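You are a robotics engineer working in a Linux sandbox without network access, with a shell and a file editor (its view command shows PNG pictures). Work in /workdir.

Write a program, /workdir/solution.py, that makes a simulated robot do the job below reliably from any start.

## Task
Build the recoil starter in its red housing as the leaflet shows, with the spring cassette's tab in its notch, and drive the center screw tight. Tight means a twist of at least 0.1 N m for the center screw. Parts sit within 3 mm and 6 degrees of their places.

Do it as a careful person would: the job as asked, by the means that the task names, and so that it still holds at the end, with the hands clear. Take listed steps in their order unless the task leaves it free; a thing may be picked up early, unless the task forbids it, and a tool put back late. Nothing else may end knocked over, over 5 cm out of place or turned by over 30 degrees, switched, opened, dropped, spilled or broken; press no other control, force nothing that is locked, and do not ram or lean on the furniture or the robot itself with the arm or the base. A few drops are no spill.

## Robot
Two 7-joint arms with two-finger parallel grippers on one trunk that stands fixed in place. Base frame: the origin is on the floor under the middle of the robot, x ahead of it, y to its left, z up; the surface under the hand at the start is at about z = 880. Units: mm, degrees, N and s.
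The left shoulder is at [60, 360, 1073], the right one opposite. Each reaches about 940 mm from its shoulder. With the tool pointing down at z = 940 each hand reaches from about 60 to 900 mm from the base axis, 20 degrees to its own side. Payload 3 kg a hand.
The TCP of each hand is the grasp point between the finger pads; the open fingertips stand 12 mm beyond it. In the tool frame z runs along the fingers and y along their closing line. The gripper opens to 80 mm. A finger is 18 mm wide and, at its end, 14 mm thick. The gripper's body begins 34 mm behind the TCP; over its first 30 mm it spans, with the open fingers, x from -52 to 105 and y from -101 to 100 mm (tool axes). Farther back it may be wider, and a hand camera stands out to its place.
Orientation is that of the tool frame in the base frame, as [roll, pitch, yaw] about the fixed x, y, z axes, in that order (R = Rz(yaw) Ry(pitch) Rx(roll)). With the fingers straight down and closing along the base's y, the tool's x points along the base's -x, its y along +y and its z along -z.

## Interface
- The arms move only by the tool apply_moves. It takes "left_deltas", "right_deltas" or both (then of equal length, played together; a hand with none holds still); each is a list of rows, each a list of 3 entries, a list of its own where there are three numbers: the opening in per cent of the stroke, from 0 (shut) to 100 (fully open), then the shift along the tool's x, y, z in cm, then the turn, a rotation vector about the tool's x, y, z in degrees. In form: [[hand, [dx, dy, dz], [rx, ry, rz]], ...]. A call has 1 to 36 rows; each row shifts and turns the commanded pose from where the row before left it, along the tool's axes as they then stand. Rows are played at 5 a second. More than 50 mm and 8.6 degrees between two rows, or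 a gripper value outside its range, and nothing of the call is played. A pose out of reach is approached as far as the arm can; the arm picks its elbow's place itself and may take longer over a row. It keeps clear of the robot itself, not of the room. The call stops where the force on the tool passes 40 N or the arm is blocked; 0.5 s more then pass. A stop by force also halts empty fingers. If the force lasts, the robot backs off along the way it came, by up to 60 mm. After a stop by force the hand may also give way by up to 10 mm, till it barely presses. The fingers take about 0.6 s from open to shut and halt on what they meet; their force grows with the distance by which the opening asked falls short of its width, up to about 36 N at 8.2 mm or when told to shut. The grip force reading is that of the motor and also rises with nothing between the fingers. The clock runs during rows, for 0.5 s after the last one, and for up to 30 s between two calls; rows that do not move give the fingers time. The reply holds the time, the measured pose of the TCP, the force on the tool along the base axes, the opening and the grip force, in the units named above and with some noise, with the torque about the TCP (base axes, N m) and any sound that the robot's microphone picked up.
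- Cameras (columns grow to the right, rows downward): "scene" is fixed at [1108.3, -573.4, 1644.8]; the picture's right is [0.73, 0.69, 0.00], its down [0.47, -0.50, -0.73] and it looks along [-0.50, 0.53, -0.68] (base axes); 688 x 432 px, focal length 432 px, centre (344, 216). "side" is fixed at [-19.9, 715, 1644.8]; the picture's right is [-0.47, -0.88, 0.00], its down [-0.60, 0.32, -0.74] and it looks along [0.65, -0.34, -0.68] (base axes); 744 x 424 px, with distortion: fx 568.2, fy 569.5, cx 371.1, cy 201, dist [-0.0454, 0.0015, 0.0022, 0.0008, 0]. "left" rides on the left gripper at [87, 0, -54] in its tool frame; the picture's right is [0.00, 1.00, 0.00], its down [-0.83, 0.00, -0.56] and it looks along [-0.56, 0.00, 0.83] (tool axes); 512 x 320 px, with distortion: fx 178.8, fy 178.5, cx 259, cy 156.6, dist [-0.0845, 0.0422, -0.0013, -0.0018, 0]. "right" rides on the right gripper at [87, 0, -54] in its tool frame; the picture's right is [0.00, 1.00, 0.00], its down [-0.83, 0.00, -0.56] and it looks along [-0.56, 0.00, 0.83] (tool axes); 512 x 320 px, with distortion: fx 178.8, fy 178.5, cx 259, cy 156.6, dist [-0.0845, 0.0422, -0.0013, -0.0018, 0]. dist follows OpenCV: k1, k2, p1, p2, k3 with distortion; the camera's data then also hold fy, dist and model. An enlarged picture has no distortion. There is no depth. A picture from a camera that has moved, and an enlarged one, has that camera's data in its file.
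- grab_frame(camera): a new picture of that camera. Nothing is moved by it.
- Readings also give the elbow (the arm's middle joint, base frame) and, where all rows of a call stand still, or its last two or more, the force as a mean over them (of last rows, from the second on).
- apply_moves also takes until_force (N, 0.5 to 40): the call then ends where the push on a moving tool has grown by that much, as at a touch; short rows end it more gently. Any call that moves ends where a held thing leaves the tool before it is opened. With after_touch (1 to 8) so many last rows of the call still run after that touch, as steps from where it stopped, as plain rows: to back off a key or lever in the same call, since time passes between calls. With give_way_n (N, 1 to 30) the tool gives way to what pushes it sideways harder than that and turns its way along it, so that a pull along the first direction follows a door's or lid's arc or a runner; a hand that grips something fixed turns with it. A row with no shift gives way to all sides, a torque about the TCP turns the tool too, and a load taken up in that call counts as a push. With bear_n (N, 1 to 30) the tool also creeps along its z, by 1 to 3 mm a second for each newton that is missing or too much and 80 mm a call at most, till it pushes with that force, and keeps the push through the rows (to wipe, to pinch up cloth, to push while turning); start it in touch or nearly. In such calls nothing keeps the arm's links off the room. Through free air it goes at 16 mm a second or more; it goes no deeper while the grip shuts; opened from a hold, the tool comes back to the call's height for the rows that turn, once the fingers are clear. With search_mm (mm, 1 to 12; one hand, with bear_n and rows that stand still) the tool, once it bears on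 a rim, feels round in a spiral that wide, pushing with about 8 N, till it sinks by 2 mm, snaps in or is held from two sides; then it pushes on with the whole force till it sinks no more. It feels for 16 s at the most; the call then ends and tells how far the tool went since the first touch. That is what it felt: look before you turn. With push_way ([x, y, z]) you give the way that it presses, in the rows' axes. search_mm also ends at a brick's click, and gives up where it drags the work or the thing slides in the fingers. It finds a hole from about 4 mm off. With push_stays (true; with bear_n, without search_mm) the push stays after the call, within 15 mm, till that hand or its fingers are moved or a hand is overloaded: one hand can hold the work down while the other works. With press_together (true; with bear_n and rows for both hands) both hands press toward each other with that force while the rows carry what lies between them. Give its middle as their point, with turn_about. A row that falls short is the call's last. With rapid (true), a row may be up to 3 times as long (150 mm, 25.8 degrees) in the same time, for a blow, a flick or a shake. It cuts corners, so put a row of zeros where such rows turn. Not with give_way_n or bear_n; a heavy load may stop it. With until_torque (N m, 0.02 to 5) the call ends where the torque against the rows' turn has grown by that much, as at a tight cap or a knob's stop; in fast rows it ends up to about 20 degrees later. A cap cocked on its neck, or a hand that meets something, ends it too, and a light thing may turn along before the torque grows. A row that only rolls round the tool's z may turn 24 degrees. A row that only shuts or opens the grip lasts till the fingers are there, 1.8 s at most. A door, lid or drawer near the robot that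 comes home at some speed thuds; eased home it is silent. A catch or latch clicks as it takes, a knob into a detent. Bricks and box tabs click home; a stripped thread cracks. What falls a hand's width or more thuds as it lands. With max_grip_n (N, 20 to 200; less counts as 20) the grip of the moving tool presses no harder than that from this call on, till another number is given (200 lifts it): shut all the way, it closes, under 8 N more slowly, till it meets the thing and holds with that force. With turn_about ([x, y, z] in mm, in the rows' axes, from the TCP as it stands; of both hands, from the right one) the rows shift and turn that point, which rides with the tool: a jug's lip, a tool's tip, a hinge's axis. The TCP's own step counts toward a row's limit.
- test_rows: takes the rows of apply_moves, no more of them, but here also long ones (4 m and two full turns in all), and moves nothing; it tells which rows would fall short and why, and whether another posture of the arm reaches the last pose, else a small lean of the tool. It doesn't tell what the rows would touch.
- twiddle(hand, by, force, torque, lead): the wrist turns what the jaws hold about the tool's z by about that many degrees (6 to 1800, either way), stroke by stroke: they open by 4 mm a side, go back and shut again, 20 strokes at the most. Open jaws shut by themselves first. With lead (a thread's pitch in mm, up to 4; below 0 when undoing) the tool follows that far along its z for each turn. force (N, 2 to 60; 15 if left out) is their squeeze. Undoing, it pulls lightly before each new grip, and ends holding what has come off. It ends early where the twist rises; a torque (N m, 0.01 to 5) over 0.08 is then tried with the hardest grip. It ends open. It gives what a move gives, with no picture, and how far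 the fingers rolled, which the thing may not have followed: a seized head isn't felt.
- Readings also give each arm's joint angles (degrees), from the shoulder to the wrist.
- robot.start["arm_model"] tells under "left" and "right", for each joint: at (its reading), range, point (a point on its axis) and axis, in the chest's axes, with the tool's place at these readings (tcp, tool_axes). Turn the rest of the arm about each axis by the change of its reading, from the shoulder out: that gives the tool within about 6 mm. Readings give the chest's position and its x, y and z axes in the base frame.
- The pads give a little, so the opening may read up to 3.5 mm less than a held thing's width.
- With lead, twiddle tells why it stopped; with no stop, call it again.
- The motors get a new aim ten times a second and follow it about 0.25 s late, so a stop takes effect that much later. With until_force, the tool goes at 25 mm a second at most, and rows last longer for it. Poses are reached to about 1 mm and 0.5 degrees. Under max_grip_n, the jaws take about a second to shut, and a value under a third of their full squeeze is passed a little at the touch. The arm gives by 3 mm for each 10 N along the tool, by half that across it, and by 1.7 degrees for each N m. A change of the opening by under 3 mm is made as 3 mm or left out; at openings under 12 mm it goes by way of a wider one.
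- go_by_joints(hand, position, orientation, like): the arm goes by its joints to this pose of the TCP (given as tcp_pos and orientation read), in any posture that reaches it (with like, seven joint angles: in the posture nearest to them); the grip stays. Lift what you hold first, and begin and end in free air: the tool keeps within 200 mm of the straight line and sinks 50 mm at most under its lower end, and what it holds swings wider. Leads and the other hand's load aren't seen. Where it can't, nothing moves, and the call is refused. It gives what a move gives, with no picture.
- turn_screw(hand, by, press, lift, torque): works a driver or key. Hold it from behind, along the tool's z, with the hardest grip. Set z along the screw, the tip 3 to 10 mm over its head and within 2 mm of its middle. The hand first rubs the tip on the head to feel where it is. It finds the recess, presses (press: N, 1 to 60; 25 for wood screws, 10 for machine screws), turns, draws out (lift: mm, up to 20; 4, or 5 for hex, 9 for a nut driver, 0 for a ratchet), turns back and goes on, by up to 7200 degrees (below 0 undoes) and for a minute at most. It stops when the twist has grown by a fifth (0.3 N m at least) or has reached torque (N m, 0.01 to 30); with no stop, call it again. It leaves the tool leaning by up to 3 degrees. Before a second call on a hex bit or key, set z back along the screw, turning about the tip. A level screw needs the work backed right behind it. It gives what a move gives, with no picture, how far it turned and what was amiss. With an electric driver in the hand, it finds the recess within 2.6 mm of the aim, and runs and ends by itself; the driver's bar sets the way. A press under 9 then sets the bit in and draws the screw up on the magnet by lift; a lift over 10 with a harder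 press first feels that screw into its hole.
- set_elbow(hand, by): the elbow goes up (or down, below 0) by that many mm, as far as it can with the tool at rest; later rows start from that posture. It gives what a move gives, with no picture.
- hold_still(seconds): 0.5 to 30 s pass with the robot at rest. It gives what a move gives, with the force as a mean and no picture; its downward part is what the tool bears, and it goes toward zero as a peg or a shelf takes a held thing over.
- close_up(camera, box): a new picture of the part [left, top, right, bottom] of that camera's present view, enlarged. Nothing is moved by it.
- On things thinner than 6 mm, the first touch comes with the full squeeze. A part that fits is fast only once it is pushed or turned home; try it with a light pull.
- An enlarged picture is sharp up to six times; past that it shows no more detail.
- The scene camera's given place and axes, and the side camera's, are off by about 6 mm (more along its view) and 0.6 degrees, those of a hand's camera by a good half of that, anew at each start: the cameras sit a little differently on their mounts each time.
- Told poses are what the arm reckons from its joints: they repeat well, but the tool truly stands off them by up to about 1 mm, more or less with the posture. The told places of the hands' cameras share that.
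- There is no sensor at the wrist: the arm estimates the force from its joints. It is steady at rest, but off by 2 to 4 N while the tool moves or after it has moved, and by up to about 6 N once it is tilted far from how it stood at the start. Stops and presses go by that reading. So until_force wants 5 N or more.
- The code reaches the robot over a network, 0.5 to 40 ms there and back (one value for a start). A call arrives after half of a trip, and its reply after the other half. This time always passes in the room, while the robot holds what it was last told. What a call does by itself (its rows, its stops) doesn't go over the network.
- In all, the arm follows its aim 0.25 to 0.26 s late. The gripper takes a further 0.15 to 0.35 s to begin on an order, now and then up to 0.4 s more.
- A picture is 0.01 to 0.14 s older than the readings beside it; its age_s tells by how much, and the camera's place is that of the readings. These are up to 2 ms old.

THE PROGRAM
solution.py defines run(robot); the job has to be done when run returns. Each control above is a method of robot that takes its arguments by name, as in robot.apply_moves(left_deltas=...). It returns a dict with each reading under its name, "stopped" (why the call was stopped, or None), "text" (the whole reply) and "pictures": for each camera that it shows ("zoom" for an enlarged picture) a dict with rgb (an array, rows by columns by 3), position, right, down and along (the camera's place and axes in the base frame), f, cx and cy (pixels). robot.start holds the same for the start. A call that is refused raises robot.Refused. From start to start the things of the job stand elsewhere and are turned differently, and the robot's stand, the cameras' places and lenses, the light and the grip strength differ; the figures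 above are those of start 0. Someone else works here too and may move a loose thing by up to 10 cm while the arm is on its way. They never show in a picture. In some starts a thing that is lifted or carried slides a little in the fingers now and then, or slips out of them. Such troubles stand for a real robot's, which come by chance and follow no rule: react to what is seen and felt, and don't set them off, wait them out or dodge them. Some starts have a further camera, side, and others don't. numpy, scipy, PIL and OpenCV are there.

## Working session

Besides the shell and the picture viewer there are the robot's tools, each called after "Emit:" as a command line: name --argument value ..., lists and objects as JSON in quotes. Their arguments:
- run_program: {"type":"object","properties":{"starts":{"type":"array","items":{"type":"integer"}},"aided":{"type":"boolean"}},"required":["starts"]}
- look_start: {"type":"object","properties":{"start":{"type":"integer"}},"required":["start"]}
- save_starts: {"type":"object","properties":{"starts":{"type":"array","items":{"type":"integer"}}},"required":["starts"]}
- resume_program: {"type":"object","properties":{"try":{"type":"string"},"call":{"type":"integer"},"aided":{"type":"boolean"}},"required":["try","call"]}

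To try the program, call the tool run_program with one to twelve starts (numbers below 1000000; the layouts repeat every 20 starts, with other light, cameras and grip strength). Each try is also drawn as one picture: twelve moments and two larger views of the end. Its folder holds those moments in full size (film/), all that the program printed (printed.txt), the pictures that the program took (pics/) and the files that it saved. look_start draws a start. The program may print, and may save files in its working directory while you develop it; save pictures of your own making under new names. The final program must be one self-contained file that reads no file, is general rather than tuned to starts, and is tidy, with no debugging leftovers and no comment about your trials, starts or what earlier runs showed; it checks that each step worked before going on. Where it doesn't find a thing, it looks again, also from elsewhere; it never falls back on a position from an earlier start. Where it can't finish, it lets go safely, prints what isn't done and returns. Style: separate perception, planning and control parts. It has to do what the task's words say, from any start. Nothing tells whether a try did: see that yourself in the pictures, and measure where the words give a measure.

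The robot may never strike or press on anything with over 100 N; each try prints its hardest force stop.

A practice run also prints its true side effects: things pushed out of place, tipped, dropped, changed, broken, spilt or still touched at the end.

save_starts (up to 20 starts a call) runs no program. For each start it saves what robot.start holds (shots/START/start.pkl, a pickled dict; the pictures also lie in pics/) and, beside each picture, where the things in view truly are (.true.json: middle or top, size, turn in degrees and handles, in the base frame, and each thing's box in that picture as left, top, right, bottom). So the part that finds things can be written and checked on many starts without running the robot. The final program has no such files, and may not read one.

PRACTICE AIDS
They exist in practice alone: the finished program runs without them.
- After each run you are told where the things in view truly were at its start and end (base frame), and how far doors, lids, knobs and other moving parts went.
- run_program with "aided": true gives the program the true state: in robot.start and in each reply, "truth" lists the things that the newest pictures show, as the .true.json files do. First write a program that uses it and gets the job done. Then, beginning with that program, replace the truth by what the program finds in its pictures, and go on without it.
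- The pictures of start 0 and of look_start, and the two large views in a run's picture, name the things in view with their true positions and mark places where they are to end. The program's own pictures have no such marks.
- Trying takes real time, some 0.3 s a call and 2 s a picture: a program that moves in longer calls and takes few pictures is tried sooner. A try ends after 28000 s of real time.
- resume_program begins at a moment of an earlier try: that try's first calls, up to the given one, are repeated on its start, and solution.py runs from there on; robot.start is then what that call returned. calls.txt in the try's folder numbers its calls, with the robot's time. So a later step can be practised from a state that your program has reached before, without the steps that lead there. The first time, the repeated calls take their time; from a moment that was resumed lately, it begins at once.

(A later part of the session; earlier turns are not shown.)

```bash
cd /workdir; sed -n 420,861p dev/src/e_control.py
```

```text
            self.refit_base(item, views, item.pose)
        others = self.bench.besides(item)
        found = track(part.at_rest(item.pose), views, item.pose, others, (1.5, 2, 2, 3 * bool(part.period)))
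        found = respun(part, views, found, others)
        item.pose = found.pose
        return found.support > CERTAIN

    def confirm(self, item):
        """Looks whether the item sits in its place."""
        item.seated = True
        try:
            item.seated = self.inspect(item) and item.sits()
        except Setback:
            item.seated = False
        return item.seated

    def follow_board(self):
        """Looks whether the housing is still where it was; if not, the whole board has slid."""
        before = self.bench.housing.pose
        for spot in self.planner.lookouts(origin(before)):
            frame = slid_housing(self.overview(spot, 190), moved_to(before, spot))
            views = self.views(self.crew.nearer(origin(frame)), origin(frame) + 30 * UP, [100])
            found = track(RIM, views, frame, [], (3, 0.5, 0.1, 3))
            if found.support > FAINT:
                break
        else:
            raise Stuck(self.bench.housing, 'is nowhere to be seen')
        if found.support > CERTAIN and sum(difference(found.pose, before)) > 3:
            change = found.pose @ inverse(before)
            self.bench.move_board(change)
            for hold in filter(None, (arm.hold for arm in self.crew.arms.values())):
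                hold.source = change @ hold.source

    def measure_fit(self, arm):
        """With an item held over its seat, measures both."""
        item = arm.hold.item
        frame = arm.pose @ arm.hold.frame
        seat = np.r_[item.base.middle[:2], origin(item.goal(frame))[2]]
        views = [arm.view(origin(frame), max(item.part.shape.radius + 8, 22)),
                 arm.view(seat, min(item.base.part.shape.radius + 5, 85))]
        slack = 1.2, 1, 2, 2 * bool(item.part.period)
        found = track(item.part.shape, views, frame, self.bench.besides(item), slack)
        if found.support > FAINT:
            arm.hold.frame = inverse(arm.pose) @ found.pose
        self.refit_base(item, views, arm.pose @ arm.hold.frame)

    def side_views(self, arm, point, radius, rise=0):
        """Views from the side of a point over the screw, each set right by the plate and the screw."""
        plate, screw, views = self.bench.plate, self.bench.screw, []
        for tool in self.planner.side_views(arm.side, screw.middle + rise * UP):
            self.crew.travel(arm, tool, alone=False)
            views.append(arm.view(point, radius))
            if not align(views[-1:], PLATE.shape, plate.pose, [(SCREW.standing, screw.pose)]):
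                raise Slid(plate)
            align(views[-1:], SCREW.standing, screw.pose, [], 0.3)
        return views

    def find_on_screw(self, item):
        """Looks whether the item stands in the screw's head."""
        driving, foot = self.crew.arms[DRIVING_HAND], point_in(self.bench.screw.pose, (HEAD_TOP - 2) * UP)
        self.crew.park(driving)
        item.pose = None
        with suppress(Slid):
            found = leaning(item.part, self.side_views(self.crew.other(driving), foot + 130 * UP, 130, 160), foot)
            item.pose = found.pose if found.support > PLAUSIBLE else None
        item.perched = item.pose is not None
        return item.perched

    def measure_bit(self, arm):
        """With the other hand's camera, measures the held driver's tip against the screw's head."""
        frame = arm.pose @ arm.hold.frame
        views = self.side_views(self.crew.other(arm), origin(frame) + 8 * UP, 38)
        bit = track(DRIVER.shape, views, frame, [], (4, 2, 1.5, 0))
        if bit.support < FAINT:
            raise Setback('the bit does not show over the screw')
        pads = point_in(frame, DRIVING_JAW.point)
        frame = turned(frame, swing(origin(frame) - pads, origin(bit.pose) - pads), pads)
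        arm.hold.frame = inverse(arm.pose) @ moved_to(frame, origin(bit.pose))


class Builder:
    """The steps of the job."""

    def __init__(self, robot):
        self.crew = Crew(robot)
        self.bench, self.planner, self.scout = self.crew.bench, self.crew.planner, Scout(self.crew)
        self.shaken = False

    def steps(self):
        """What is to be done, in order: its name and the method that does it."""
        return [('find the kit', self.find_kit),
                *((f'fit the {item.part.name}', partial(self.assemble, item)) for item in self.bench.steps),
                ('run the screw in', self.run_in),
                ('drive the screw tight', self.tighten),
                ('put the screwdriver back', self.put_driver_back)]

    def persist(self, step):
        patience, mishap = PATIENCE, None
        while patience > 0:
            try:
                if mishap:
                    self.recover(mishap)
                return step()
            except Setback as setback:
                patience, mishap = patience - setback.weight, setback
        raise Unfinished(f'too much went wrong, and now {mishap}')

    def recover(self, mishap):
        """Frees the hands and finds the board again; that comes first if the board may have slid."""
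        print(f'Trying again: {mishap}.')
        self.shaken = True
        if not isinstance(mishap, Slid):
            self.let_go()
        if self.bench.housing.pose is not None:
            self.scout.follow_board()
        self.let_go()

    def let_go(self):
        """Puts back whatever a hand still holds or, failing that, lays it down where the hand is."""
        for arm in self.crew.arms.values():
            with suppress(Setback):
                if arm.hold:
                    self.set_down(arm, arm.hold.source)
            with suppress(Setback):
                if arm.hold:
                    arm.shift((self.bench.table - lowest(arm.hold.item.part.shape, arm.pose @ arm.hold.frame)) * UP,
                              step=3, until_force=6)
                    self.release(arm)

    def withdraw(self):
        self.let_go()
        for arm in self.crew.arms.values():
            with suppress(Setback):
                self.crew.park(arm)

    def find_kit(self):
        self.scout.calibrate()
        self.scout.survey()

    def close_on(self, arm, item, frame, plan, away, others, slack):
        """From a short way off: a last look at the item, then the fingers go round it and shut.

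        Returns the item's pose as seen.
        """
        part = item.part
        views = [arm.view(point_in(frame, part.shape.middle), min(part.shape.radius + 10, 100))]
        seen = track(part.at_rest(frame), views, frame, others, slack)
        strayed = difference(seen.pose @ plan.grasp, frame @ plan.grasp)[0] > 6 + part.shape.radius / 25
        if seen.support < FAINT and views[0].unblocked(placed(frame, part.shape.core), others).mean() < 0.4:
            seen.pose = frame
        elif seen.support < FAINT or strayed:
            item.mirages.append(point_in(frame, part.shape.middle))
            raise Setback(f'the {part.name} is no longer where it was')
        tool = seen.pose @ plan.grasp
        item.refused.append(tool)
        arm.settle(shifted(tool, 14 * away))
        stopped = arm.move(tool, step=2, until_force=8)
        if not stopped or difference(arm.pose, tool)[0] < max(3, part.shape.radius / 15):
            if stopped:
                arm.shift(away)
            arm.grip(0, max_grip_n=part.grip)
            if -plan.shrink < arm.opening - plan.width < 2:
                item.mirages = []
                return seen.pose
            arm.grip(min(arm.opening, plan.width) + SPARE)
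        arm.shift(15 * away, step=4)
        raise Setback(f'the fingers did not get a hold on the {part.name}')

    def take(self, item, plan):
        """Picks the item up as planned; returns the arm.  The grasp counts as refused till it has proved itself."""
        arm = self.crew.arms[plan.side]
        arm.gap, away = plan.width + SPARE, way_out(item.pose @ plan.grasp)
        item.refused.append(item.pose @ plan.grasp)
        self.crew.travel(arm, shifted(item.pose @ plan.grasp, APPROACH * away))
        item.refused.pop()
        slack = 1.2, 0.7, 0.5, 2 * bool(item.part.period)
        frame = self.close_on(arm, item, item.pose, plan, away, self.bench.besides(item), slack)
        arm.hold = Hold(item, inverse(arm.pose) @ frame, arm.opening, plan.goal if item.perched else frame)
        item.pose = None
        item.seated = item.doubtful = item.fallen = item.perched = False
        item.home = frame if item.home is None else item.home
        arm.shift(16 * UP, step=4)
        if arm.opening > plan.width - Transfer.shrink:
            item.refused = []
        return arm

    def pass_on(self, giver, plan):
        """Holds the item out for the other hand, which takes it over; returns that arm."""
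        hold, taker, onward = giver.hold, self.crew.other(giver), plan.onward
        shape = hold.item.part.shape
        self.crew.travel(giver, plan.goal @ inverse(hold.frame))
        frame = giver.pose @ hold.frame
        tool, taker.gap = frame @ onward.grasp, onward.width + SPARE
        self.crew.travel(taker, tool @ pose(-STAND_OFF * UP), alone=False)
        try:
            taker.move(tool @ pose(-APPROACH * UP), step=12)
            giver.pause()
            frame = self.close_on(taker, hold.item, frame, onward, -axis(tool), giver.fingers, (1.5, 1.5, 3, 3))
        except Setback:
            taker.move(tool @ pose(-STAND_OFF * UP), step=12)
            raise
        upright = moved_to(onward.goal, origin(hold.source))
        upright = shifted(upright, (lowest(shape, hold.source) - lowest(shape, upright)) * UP)
        taker.hold, hold.item.refused = Hold(hold.item, inverse(taker.pose) @ frame, taker.opening, upright), []
        giver.release(plan.width + SPARE)
        giver.move(giver.aim @ pose(-20 * UP), step=4)
        giver.move(giver.aim @ pose(-STAND_OFF * UP), step=15)
        return taker

    def release(self, arm):
        """Opens a little and rises off the item."""
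        item = arm.hold.item
        item.pose, item.refused = arm.pose @ arm.hold.frame, []
        arm.release(arm.hold.opening + 7)
        arm.shift(15 * UP, step=4)

    def set_down(self, arm, frame):
        tool = frame @ inverse(arm.hold.frame)
        self.crew.travel(arm, shifted(tool, 18 * UP))
        arm.settle(shifted(tool, 14 * UP))
        arm.move(shifted(tool, -4 * UP), step=2, until_force=6)
        self.release(arm)

    def lay_out(self, item):
        """Lays the item back in its old place, or else out in the open; tells whether there was a way to."""
        fits_its_rack = item.part.standing is None or tilt_of(item.pose) < 10
        homeward = item.home is not None and not item.at_home() and fits_its_rack
        plan = homeward and self.planner.homing(item) or self.planner.removal(item)
        if plan:
            self.set_down(self.take(item, plan), plan.goal)
        return plan is not None

    def push_clear(self, item):
        """Pushes or drags the item toward the open with shut fingers; tells whether there was a way to."""
        plan = self.planner.nudge(item)
        if plan is None:
            return False
        arm, start = self.crew.arms[plan.side], item.pose @ plan.grasp
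        arm.gap = plan.width
        item.nudged.append(start)
        self.crew.travel(arm, shifted(start, APPROACH * UP))
        arm.settle(shifted(start, 14 * UP))
        if arm.move(start, step=2, until_force=8):
            arm.shift(-plan.press * UP)
        arm.shift(origin(plan.goal) - origin(item.pose), step=3, until_force=10)
        arm.shift(15 * UP, step=4)
        item.pose, item.whereabouts, item.refused = None, origin(plan.goal), []
        return True

    def get_at(self, item):
        """Finds the item, and pushes it elsewhere where the fingers keep failing on it."""
        self.scout.locate(item)
        if self.bench.beside_reel(item, item.pose):
            raise Stuck(item, 'has fallen in beside the reel')
        if len(item.refused) > 2 and self.push_clear(item):
            self.get_at(item)
        elif len(item.refused) > 4:
            item.refused = []
            raise Stuck(item, 'gives the fingers no hold')

    def move_aside(self, item):
        if not (self.lay_out(item) or self.push_clear(item)):
            raise Stuck(item, 'cannot be taken as it lies')

    def fetch(self, item, planning):
        """Finds the item and picks it up, after moving it if it lies badly; returns the arm and the plan."""
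        for _ in range(4):
            self.get_at(item)
            plan = not item.perched and planning(item)
            if plan:
                return self.take(item, plan), plan
            self.move_aside(item)
        raise Setback(f'the {item.part.name} still lies badly')

    def take_out(self, item):
        """Brings the item out of the housing, if it is in there."""
        for _ in range(4):
            if self.bench.may_be_inside(item):
                self.get_at(item)
            if not self.bench.may_be_inside(item):
                item.buried = False
                return
            self.move_aside(item)
        raise Setback(f'the {item.part.name} is still in the housing')

    def push_home(self, arm, goal):
        """Pushes the held item down, afresh from where it catches while that helps; returns how proud it stays."""
        heights = [origin(arm.pose @ arm.hold.frame)[2] - origin(goal)[2]]
        for _ in range(3):
            stopped = arm.shift(-(heights[-1] + 3.5) * UP, step=1.5, until_force=8)
            heights.append(origin(arm.pose @ arm.hold.frame)[2] - origin(goal)[2])
            if not stopped or heights[-1] < 2 or heights[-2] - heights[-1] < 4:
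                break
        return heights[-1]

    def insert(self, arm, goal):
        """Lines the held item up over its seat and pushes it home."""
        item = arm.hold.item
        self.crew.travel(arm, shifted(goal @ inverse(arm.hold.frame), (item.part.entry + 7) * UP))
        for count, peck in enumerate(PECKS):
            self.scout.measure_fit(arm)
            goal = item.goal(arm.pose @ arm.hold.frame)
            tool = shifted(goal @ inverse(arm.hold.frame), peck)
            arm.settle(shifted(tool, (item.part.entry + 3) * UP), origin(arm.hold.frame))
            proud = self.push_home(arm, goal)
            if proud < min(0.55 * item.part.entry, 2 + count / 2):
                arm.move(shifted(item.goal(goal, exact=True) @ inverse(arm.hold.frame), max(proud, 0) * UP), step=1)
                return
            arm.move(shifted(tool, (item.part.entry + 7) * UP), step=4)
        raise Setback(f'the {item.part.name} does not go in')

    def fit(self, item):
        """Brings one part to its seat, after clearing what is in its way, and checks that it sits there."""
        for cover in self.bench.above(item):
            self.take_out(cover)
        if not item.untouched:
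            self.scout.locate(item)
            if item.sits(shift=4.5, turn=8) and self.scout.confirm(item):
                return
        arm, plan = self.fetch(item, self.planner.delivery)
        if plan.onward:
            arm, plan = self.pass_on(arm, plan), plan.onward
        self.insert(arm, plan.goal)
        self.release(arm)
        if not self.scout.confirm(item):
            raise Setback(f'the {item.part.name} does not sit in its place')

    def dig_out(self):
        """Takes out all that is on the reel, the reel, and then what has fallen in beside it."""
        for item in sorted(self.bench.above(self.bench.cassette), key=lambda item: item.buried):
            self.take_out(item)

    def assemble(self, last):
        """Fits the parts that do not sit yet, in their order, up to this one."""
        steps = self.bench.steps
        try:
            if self.shaken:
                for item in self.bench.exposed:
                    self.scout.confirm(item)
                self.shaken = any(item.home is not None and not item.seated for item in steps)
            if any(item.buried for item in steps):
                self.dig_out()
            for item in steps[:steps.index(last) + 1]:
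                if not item.seated:
                    self.fit(item)
        except Stuck as stuck:
            stuck.item.forget_if_doubtful()
            stuck.item.buried |= self.bench.reel.seated and self.bench.may_be_inside(stuck.item)
            raise

    def run_in(self):
        """Turns the screw down with the fingers."""
        if not self.bench.screw.seated:
            self.assemble(self.bench.screw)
        arm = self.crew.nearer(self.bench.screw.middle)
        for _ in range(8):
            arm.gap = SCREW.jaws[0].width + SPARE
            self.crew.travel(arm, shifted(self.planner.over_screw(arm.side), 14 * UP))
            self.scout.refit_base(self.bench.screw, [arm.view(self.bench.plate.middle, 32)], self.bench.screw.pose)
            left, tool = self.bench.thread_left, self.planner.over_screw(arm.side)
            arm.settle(shifted(tool, 7 * UP))
            arm.move(tool, step=2, until_force=8)
            hard = arm.twiddle(min(left / PITCH + 0.7, 2.7), PITCH)
            arm.shift(12 * UP, step=4)
            self.bench.screw.pose = shifted(self.bench.screw.pose, -min(left, 2.7 * PITCH) * UP)
            self.bench.screw.seated = self.scout.inspect(self.bench.screw)
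            if not self.bench.screw.seated:
                raise Setback('the screw does not show in its hole')
            if self.bench.thread_left < (1.0 if hard else 0.3):
                return
        raise Unfinished('the screw does not run in')

    def tighten(self):
        driver = self.bench.driver
        arm, plan = self.fetch(driver, lambda item: self.planner.driving(item.pose))
        try:
            for _ in range(8):
                self.stand_on_screw(arm, plan)
                if self.stroke(arm):
                    self.crew.park(self.crew.other(arm))
                    return
        finally:
            driver.perched = driver.fallen
        raise Setback('the screw does not get tight')

    def stand_on_screw(self, arm, plan):
        """Sets the held driver upright, with its tip on the middle of the screw's head."""
        self.crew.travel(arm, shifted(plan.goal @ inverse(arm.hold.frame), 14 * UP), alone=False)
        for _ in range(4):
            self.scout.measure_bit(arm)
            miss = origin(plan.goal) - origin(arm.pose @ arm.hold.frame)
            arm.settle(shifted(plan.goal @ inverse(arm.hold.frame), 5 * UP), origin(arm.hold.frame))
            if length(miss[:2]) < 1.2:
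                break
        if length(origin(plan.grasp @ arm.hold.frame)) > 16:
            raise Setback('the screwdriver has slid too far in the fingers')
        if not arm.shift(-18 * UP, step=1, until_force=6):
            raise Setback('the bit does not meet the screw')

    def stroke(self, arm):
        """Turns the driver on under a light push and lifts it off; tells whether the screw was tight."""
        tip, down = origin(arm.hold.frame).tolist(), (-UP @ arm.pose[:3, :3]).tolist()

        def turn(angle):
            rows = [arm.row(turn=np.multiply(down, angle / 4))] * 4 + [arm.row()] * 2
            arm.play(rows, turn_about=tip, bear_n=10, push_way=down)
            return arm.torque

        idle = loaded = turn(0)
        for _ in range(round(STROKE / 6)):
            loaded = turn(6)
            if loaded > idle + 2.2 * TIGHT:
                break
        turn(-6)
        arm.rise(15)
        return loaded - arm.torque > TIGHT

    def put_driver_back(self):
        driver = self.bench.driver
        self.let_go()
        for _ in range(3):
            self.scout.follow_board()
            self.scout.locate(driver)
            if driver.at_home():
                return
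            arm, plan = self.fetch(driver, self.planner.homing)
            self.set_down(arm, plan.goal)
        raise Unfinished('the screwdriver does not stay in its place')


def run(robot):
    builder = Builder(robot)
    steps = builder.steps()
    try:
        while steps:
            builder.persist(steps[0][1])
            del steps[0]
        print('The starter is built and its screw is tight.')
    except Exception as reason:
        print(f'Stopped: {reason}. Not done: {", ".join(name for name, _ in steps)}.')
    finally:
        builder.withdraw()
```

```bash
cd /workdir; sed -n 1,330p dev/src/d_plan.py
```

```text
# ---------------------------------------------------------------------------
# Planning: what is where, and which poses the hands take
# ---------------------------------------------------------------------------

TABLE_HEIGHT = 880.0
LOOKOUT_HEIGHT = 158.0   # of the fingertips over the board, for searching
CLEAR_HEIGHT = 80.0      # over the board, an empty hand passes all of the kit
SIDE_ROOM = 280.0        # a looking hand keeps within this to either side of the housing, and so over the board
CROSSING = 150.0         # a hand goes this far into the other one's half at most
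SPARE = 8.0              # the open fingers are this much wider than what they take
APPROACH = 28.0          # from this far off a grasp gets its last look
STAND_OFF = 110.0        # from this far off a hand goes straight to the other one
STROKE = 96.0            # the driver's turn at one go
DRIVING_HAND = 'right'   # a clockwise stroke begins on this hand's own side, which leaves the other room to look
TIGHT = 0.35             # the twist that the screw is seen to bear in the end
LEANS = [*range(-180, -30, 10), *range(-30, 30, 5), *range(30, 180, 10)]
PAD_SPOTS = lattice((0, -3, 3, -6, 6), (2.5, 4, 5.5, 8))  # off the pad's middle line, and back from its tip


@dataclass(eq=False)
class Item:
    """One thing on the bench: its seat on another thing, and where it was last seen."""
    part: Part
    base: object = None
    seat: np.ndarray = None
    thread: float = 0               # how far it is screwed down from that seat
    pose: np.ndarray = None
    seated: bool = False
    doubtful: bool = False          # a look-alike would have shown as well
    fallen: bool = False            # it slipped from a hand, and has not been taken up since
    buried: bool = False            # it fell in beside the reel
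    perched: bool = False           # it slipped out over the screw, and may still stand in its head
    home: np.ndarray = None         # where it was first taken from
    whereabouts: np.ndarray = None  # where to begin searching when it is not at its pose
    refused: list = field(default_factory=list)  # tool poses from which it could not be taken
    nudged: list = field(default_factory=list)   # tool poses from which it was nudged
    mirages: list = field(default_factory=list)  # places where it seemed to be, but was not when the hand came

    @property
    def untouched(self):
        return self.home is None and not self.refused

    @property
    def middle(self):
        return point_in(self.pose, self.part.shape.middle)

    def goal(self, like, exact=False):
        """Its seated pose; of equivalent ones, the one nearest to the given pose.

        The exact one is where it would be if its base sat just right, too.
        """
        base = self.base
        goal = (base.goal(base.pose) if exact and base.base else base.pose) @ self.seat
        spin = azimuth((inverse(goal) @ levelled(like))[:3, 0])
        period = self.part.period
        return goal @ spun(round(spin / period) * period if period else spin)

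    def forget_if_doubtful(self):
        if self.pose is not None and self.doubtful:
            self.mirages.append(self.middle)
            self.pose = None

    def at_home(self):
        away = length(self.middle - point_in(self.home, self.part.shape.middle))
        return away < 20 and angle_between(axis(self.pose), axis(self.home)) < 12

    def sits(self, shift=2, turn=4):
        if self.base is None:
            return True
        goal = self.goal(self.pose)
        away = self.middle - point_in(goal, self.part.shape.middle)
        away[2] -= np.clip(away[2], -self.thread, 0)
        return length(away) < shift and difference(goal, self.pose)[1] < turn and self.base.sits()


class Bench:
    """The things of the job, in the leaflet's order."""

    def __init__(self):
        self.housing = Item(HOUSING, seated=True)
        self.cassette = Item(CASSETTE, self.housing, pose(5 * UP))
        self.reel = Item(REEL, self.housing, pose(15 * UP))
        self.collar = Item(COLLAR, self.housing, pose(38 * UP))
        self.pawls = [Item(PAWL, self.reel, spun(spin) @ pose([*-PAWL_HOLE, 22.75])) for spin in (0, 180)]
        self.plate = Item(PLATE, self.housing, pose(48 * UP))
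        self.screw = Item(SCREW, self.plate, pose(3 * UP), thread=6)
        self.driver = Item(DRIVER)
        self.layers = [[self.cassette], [self.reel], [self.collar, *self.pawls], [self.plate], [self.screw]]
        self.steps = sum(self.layers, [])
        self.items = [self.housing, *self.steps, self.driver]

    @property
    def level(self):
        """The height of the board."""
        return TABLE_HEIGHT if self.housing.pose is None else origin(self.housing.pose)[2]

    @property
    def table(self):
        return self.level - BOARD_THICKNESS * (self.housing.pose is not None)

    @property
    def top(self):
        """The height of what is built so far."""
        return max((origin(item.pose)[2] + item.part.shape.hull[:, 2].max() for item in self.items
                    if item.seated and item.pose is not None), default=self.level + CLEAR_HEIGHT)

    @property
    def ceiling(self):
        """The height at which a hand passes everything; a part that has fallen may stand on end in the housing."""
        tops = [(self.top if item.perched else self.level + 10) + 2 * item.part.shape.radius
                for item in self.items if item.fallen and not item.seated]
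        return max([self.top, *tops]) + 10

    @property
    def ground(self):
        """The shapes and poses of the board and the table, once the housing has shown where they are."""
        return [] if self.housing.pose is None else self.fixtures(BOARD, RACKS, TABLE)

    @property
    def thread_left(self):
        """The gap between the screw's head and the plate."""
        return max(0.0, origin(self.screw.pose)[2] + HEAD_UNDERSIDE - origin(self.plate.pose)[2] - PLATE_TOP)

    @property
    def exposed(self):
        """The seated parts that others do not cover."""
        covers = {self.cassette: [self.reel], self.reel: self.pawls, **dict.fromkeys(self.layers[2], [self.plate])}
        covered = [item for item, others in covers.items() if all(other.seated for other in others)]
        return [item for item in self.steps if item.seated and item not in covered]

    def fixtures(self, *shapes):
        """These shapes that go with the board, each with its pose."""
        return [(shape, levelled(self.housing.pose)) for shape in shapes]

    def above(self, item):
        """The parts that go in over this one, topmost first."""
        index = [item in layer for layer in self.layers].index(True)
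        return sum(self.layers[index + 1:], [])[::-1]

    def may_be_inside(self, item):
        """Whether the item has been handled and is not known to be out of the housing."""
        if item.home is None:
            return False
        return item.pose is None or length((item.middle - origin(self.housing.pose))[:2]) < WALL.radius

    def beside_reel(self, item, frame):
        """Whether the item in this pose lies in the gap round the reel, too deep for the fingers."""
        if item.home is None or not self.reel.seated or item in self.layers[0] + self.layers[1]:
            return False
        points = placed(inverse(self.housing.pose) @ frame, item.part.shape.hull)
        return (length(points.mean(0)[:2]) < WALL.radius - 4
                and points[:, 2].min() < FLANGE_TOP - 4 and points[:, 2].max() < FLANGE_TOP + 6)

    def is_twin(self, item, frame):
        """Whether another part of the item's kind is known to be at this pose."""
        middle = point_in(frame, item.part.shape.middle)
        return any(length(point_in(other, shape.middle) - middle) < 8
                   for shape, other in self.besides(item) if shape is item.part.shape)

    def share_out_pawls(self):
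        """The pawl nearer to the housing goes in first."""
        poses = sorted((pawl.pose for pawl in self.pawls),
                       key=lambda frame: np.inf if frame is None else difference(frame, self.housing.pose)[0])
        for pawl, frame in zip(self.pawls, poses):
            pawl.pose = frame

    def besides(self, *left_out):
        """The shapes and poses of the known things, but for these."""
        return [(item.part.shape, item.pose) for item in self.items if item.pose is not None and item not in left_out]

    def update_assembly(self, item, frame):
        """Takes a new pose of one seated thing; the others shift with it."""
        shift = origin(frame) - origin(item.pose)
        for other in self.items:
            if other.seated:
                other.pose = shifted(other.pose, shift)
        item.pose = frame

    def move_board(self, change):
        """The board has slid, and all that is on it with it."""
        for item in self.items:
            item.pose, item.home = (None if old is None else change @ old for old in (item.pose, item.home))
            item.mirages = []


class Reach:
    """What one arm can reach, from the robot's own model of it."""

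    def __init__(self, start, side):
        model = start['arm_model'][side]
        joints, pointing = np.array(model['point']), np.array(model['tool_axes'])[2]
        wrist = joints[4] - model['tcp']
        self.shoulder = np.array(start['chest position']) + joints[0] @ np.array(start['chest axes'])
        self.side = np.sign(joints[0][1])
        self.span = length(joints[3] - joints[0]) + length(joints[4] - joints[3])
        self.wrist_back, self.wrist_aside = abs(wrist @ pointing), length(np.cross(wrist, pointing))
        self.sense = np.sign(np.dot(model['axis'][6], pointing))
        self.limits = model['range'][6]

    def _flange(self, position, pointing):
        """From the shoulder to the back of the hand, and its direction across the hand."""
        arm = position - self.wrist_back * pointing - self.shoulder
        return arm, unit(arm - np.sum(arm * pointing, -1, keepdims=True) * pointing)

    def margin(self, tools):
        """How much farther the arm could stretch."""
        arm, outward = self._flange(origin(tools), axis(tools))
        return self.span - length(arm - self.wrist_aside * outward)

    def twist(self, tools):
        """About what the last joint reads."""
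        outward = self._flange(origin(tools), axis(tools))[1]
        across = np.einsum('...i,...ij->...j', outward, tools[..., :3, :3]) * [-1, 1, 0]
        return wrapped(self.sense * azimuth(across), np.mean(self.limits))

    def can_twist(self, tools):
        twist = self.twist(tools)
        return (twist > self.limits[0] + 2) & (twist < self.limits[1] - 2)

    def tool(self, position, pointing, twist):
        outward = self._flange(position, pointing)[1]
        x = -heading(self.sense * twist)[:2] @ [outward, np.cross(pointing, outward)]
        frame = pose(position)
        frame[:3, :3] = np.column_stack([x, np.cross(pointing, x), pointing])
        return frame

    def strain(self, tools, rise=0.0):
        """A cost of holding the tool so and of rising from there; infinite out of reach."""
        margin = np.minimum(self.margin(tools), self.margin(shifted(tools, rise * UP)))
        cost = (np.maximum(14 - margin, 0) / 8) ** 2 + (self.twist(tools) / 130) ** 2
        own_side = origin(tools)[..., 1] * self.side > -CROSSING
        return np.where((margin > 2) & own_side & self.can_twist(tools), cost, np.inf)

    def within(self, tool, margin=3):
        """The tool pose, drawn toward the shoulder until it is in reach."""
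        while self.margin(tool) < margin:
            tool = shifted(tool, unit(self.shoulder - origin(tool)) * [2, 2, 0])
        return tool

    def viewpoint(self, point, height, aside, turn):
        """A tool pose at this height from which the camera sees the point clear of the fingers."""
        yaw = azimuth(point - self.shoulder) + turn
        position = np.array([*point[:2], height]) + heading(yaw + 90) * aside
        return self.within(pointing_down(position, yaw - aside / 3))

    def route(self, start, end, floor, load):
        """Poses from start to end on which the hand and its load stay above the floor and the wrist unwinds."""
        points = np.vstack([finger_points(FULL_OPENING), PALM_POINTS, load])
        twists = self.twist(start), self.twist(end)
        count = 1 + int(max(difference(start, end)[0] / 60, abs(twists[1] - twists[0]) / 24,
                            angle_between(axis(start), axis(end)) / 12))
        route = []
        for share in np.linspace(0, 1, count + 1):
            position, pointing, twist = ((1 - share) * a + share * b for a, b in
                                         ((origin(start), origin(end)), (axis(start), axis(end)), twists))
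            tool = self.tool(position, unit(pointing), twist)
            tool = shifted(tool, max(0, floor - placed(tool, points)[:, 2].min()) * UP)
            route.append(self.within(tool, 20 if 0 < share < 1 else 3))
        return route + [end]


def clearance(tools, points, things, floor=-np.inf):
    """For each tool pose, the least gap of its points."""
    batches = (tools[first:first + 200] for first in range(0, len(tools), 200))
    return np.concatenate([[], *(gaps(placed(batch, points), things, floor).min(1) for batch in batches)])


def way_out(tools):
    """The steepest way up that leads along the pads."""
    closing = tools[..., :3, 1]
    return unit(UP - closing[..., 2:] * closing)


def crowding(first, second, widths):
    """For pairs of grasps on one part, a cost of the hands being so near each other; infinite if they touch."""
    costs = 0
    for relative, (own, other) in ((inverse(first) @ second, widths), (inverse(second) @ first, widths[::-1])):
        hand = [(PALM, np.eye(4)), (finger_shape(own), FINGER_AXES)]
        fingers = clearance(relative, np.vstack([finger_points(other), finger_points(other + SPARE)]), hand)
        palm = clearance(relative, PALM_POINTS, hand)
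        costs += np.where((fingers > 1) & (palm > 6), (np.maximum(4 - fingers, 0) / 1.4) ** 2, np.inf)
    return costs


class Grasps:
    """Grasps of one width on a part: a table of tool poses in the part's frame, and what each costs.

    If they go all round, each row is the one before it, turned on about the part's axis.
    """

    def __init__(self, part, width, tools, costs, all_round=False):
        self.width, self.tools, self.costs, self.all_round = width, tools, costs, all_round
        itself = [(part.shape, np.eye(4))]
        self.fingers, self.palm = (clearance(tools.reshape(-1, 4, 4), points, itself).reshape(tools.shape[:2])
                                   for points in (finger_points(width + 6), PALM_POINTS))

    def costs_at(self, frame, things, floor, spare, steepest, wanted):
        """A cost for each wanted grasp with the part in this pose; infinite where the hand has no room."""
        tools = frame @ self.tools
        tilts = angle_between(axis(tools), -UP)
        fingers, palm = np.where(wanted & (tilts <= steepest), self.fingers, 0), self.palm.copy()
        shut, opened = finger_points(self.width), finger_points(self.width + spare)
        for room, points, height in ((fingers, opened, 0), (palm, PALM_POINTS, 0),
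                                     (fingers, shut, 0), (fingers, opened, 12)):
            can = (fingers > 0.2) & (palm > 4)
            raised = shifted(tools[can], height * way_out(tools[can]))
            room[can] = np.minimum(room[can], clearance(raised, points, things, floor))
        overhang = (tools[..., 0, :3] @ PALM_POINTS.T).max(-1)
        cramped = ((np.maximum(3 - fingers, 0) / 1.4) ** 2 + ((10 - palm) / 4) ** 2
                   + (np.maximum(overhang - 60, 0) / 50) ** 2)
        return np.where((fingers > 0.2) & (palm > 4), self.costs + (tilts / 12) ** 2 + cramped, np.inf)


@cache
def jaw_grasps(part, jaw):
    """All grasps by one jaw of a part."""
    closings = heading(np.arange(0, 360, 15)) if jaw.direction is None else np.outer((1, -1), jaw.direction)
    pointing = X if abs(closings[0, 2]) > 0.9 else -UP
    square = pose(np.tile(jaw.point, (len(closings), 1)))
    square[:, :3, :3] = np.stack(np.broadcast_arrays(np.cross(closings, pointing), closings, pointing), -1)
    lean, offset, depth = np.array([(lean, *spot) for lean in LEANS if abs(lean) <= jaw.lean for spot in PAD_SPOTS]).T
    tools = square[:, None] @ pose(turn=np.outer(lean, Y)) @ pose(np.outer(offset, X) + np.outer(depth - FINGERTIP, UP))
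    costs = jaw.cost + ((8 - depth) / 3.5) ** 2 + (offset / 3.5) ** 2
    return Grasps(part, jaw.width, tools, costs, jaw.direction is None)


def firm_grasps(part):
    return [jaw_grasps(part, jaw) for jaw in part.jaws]
```

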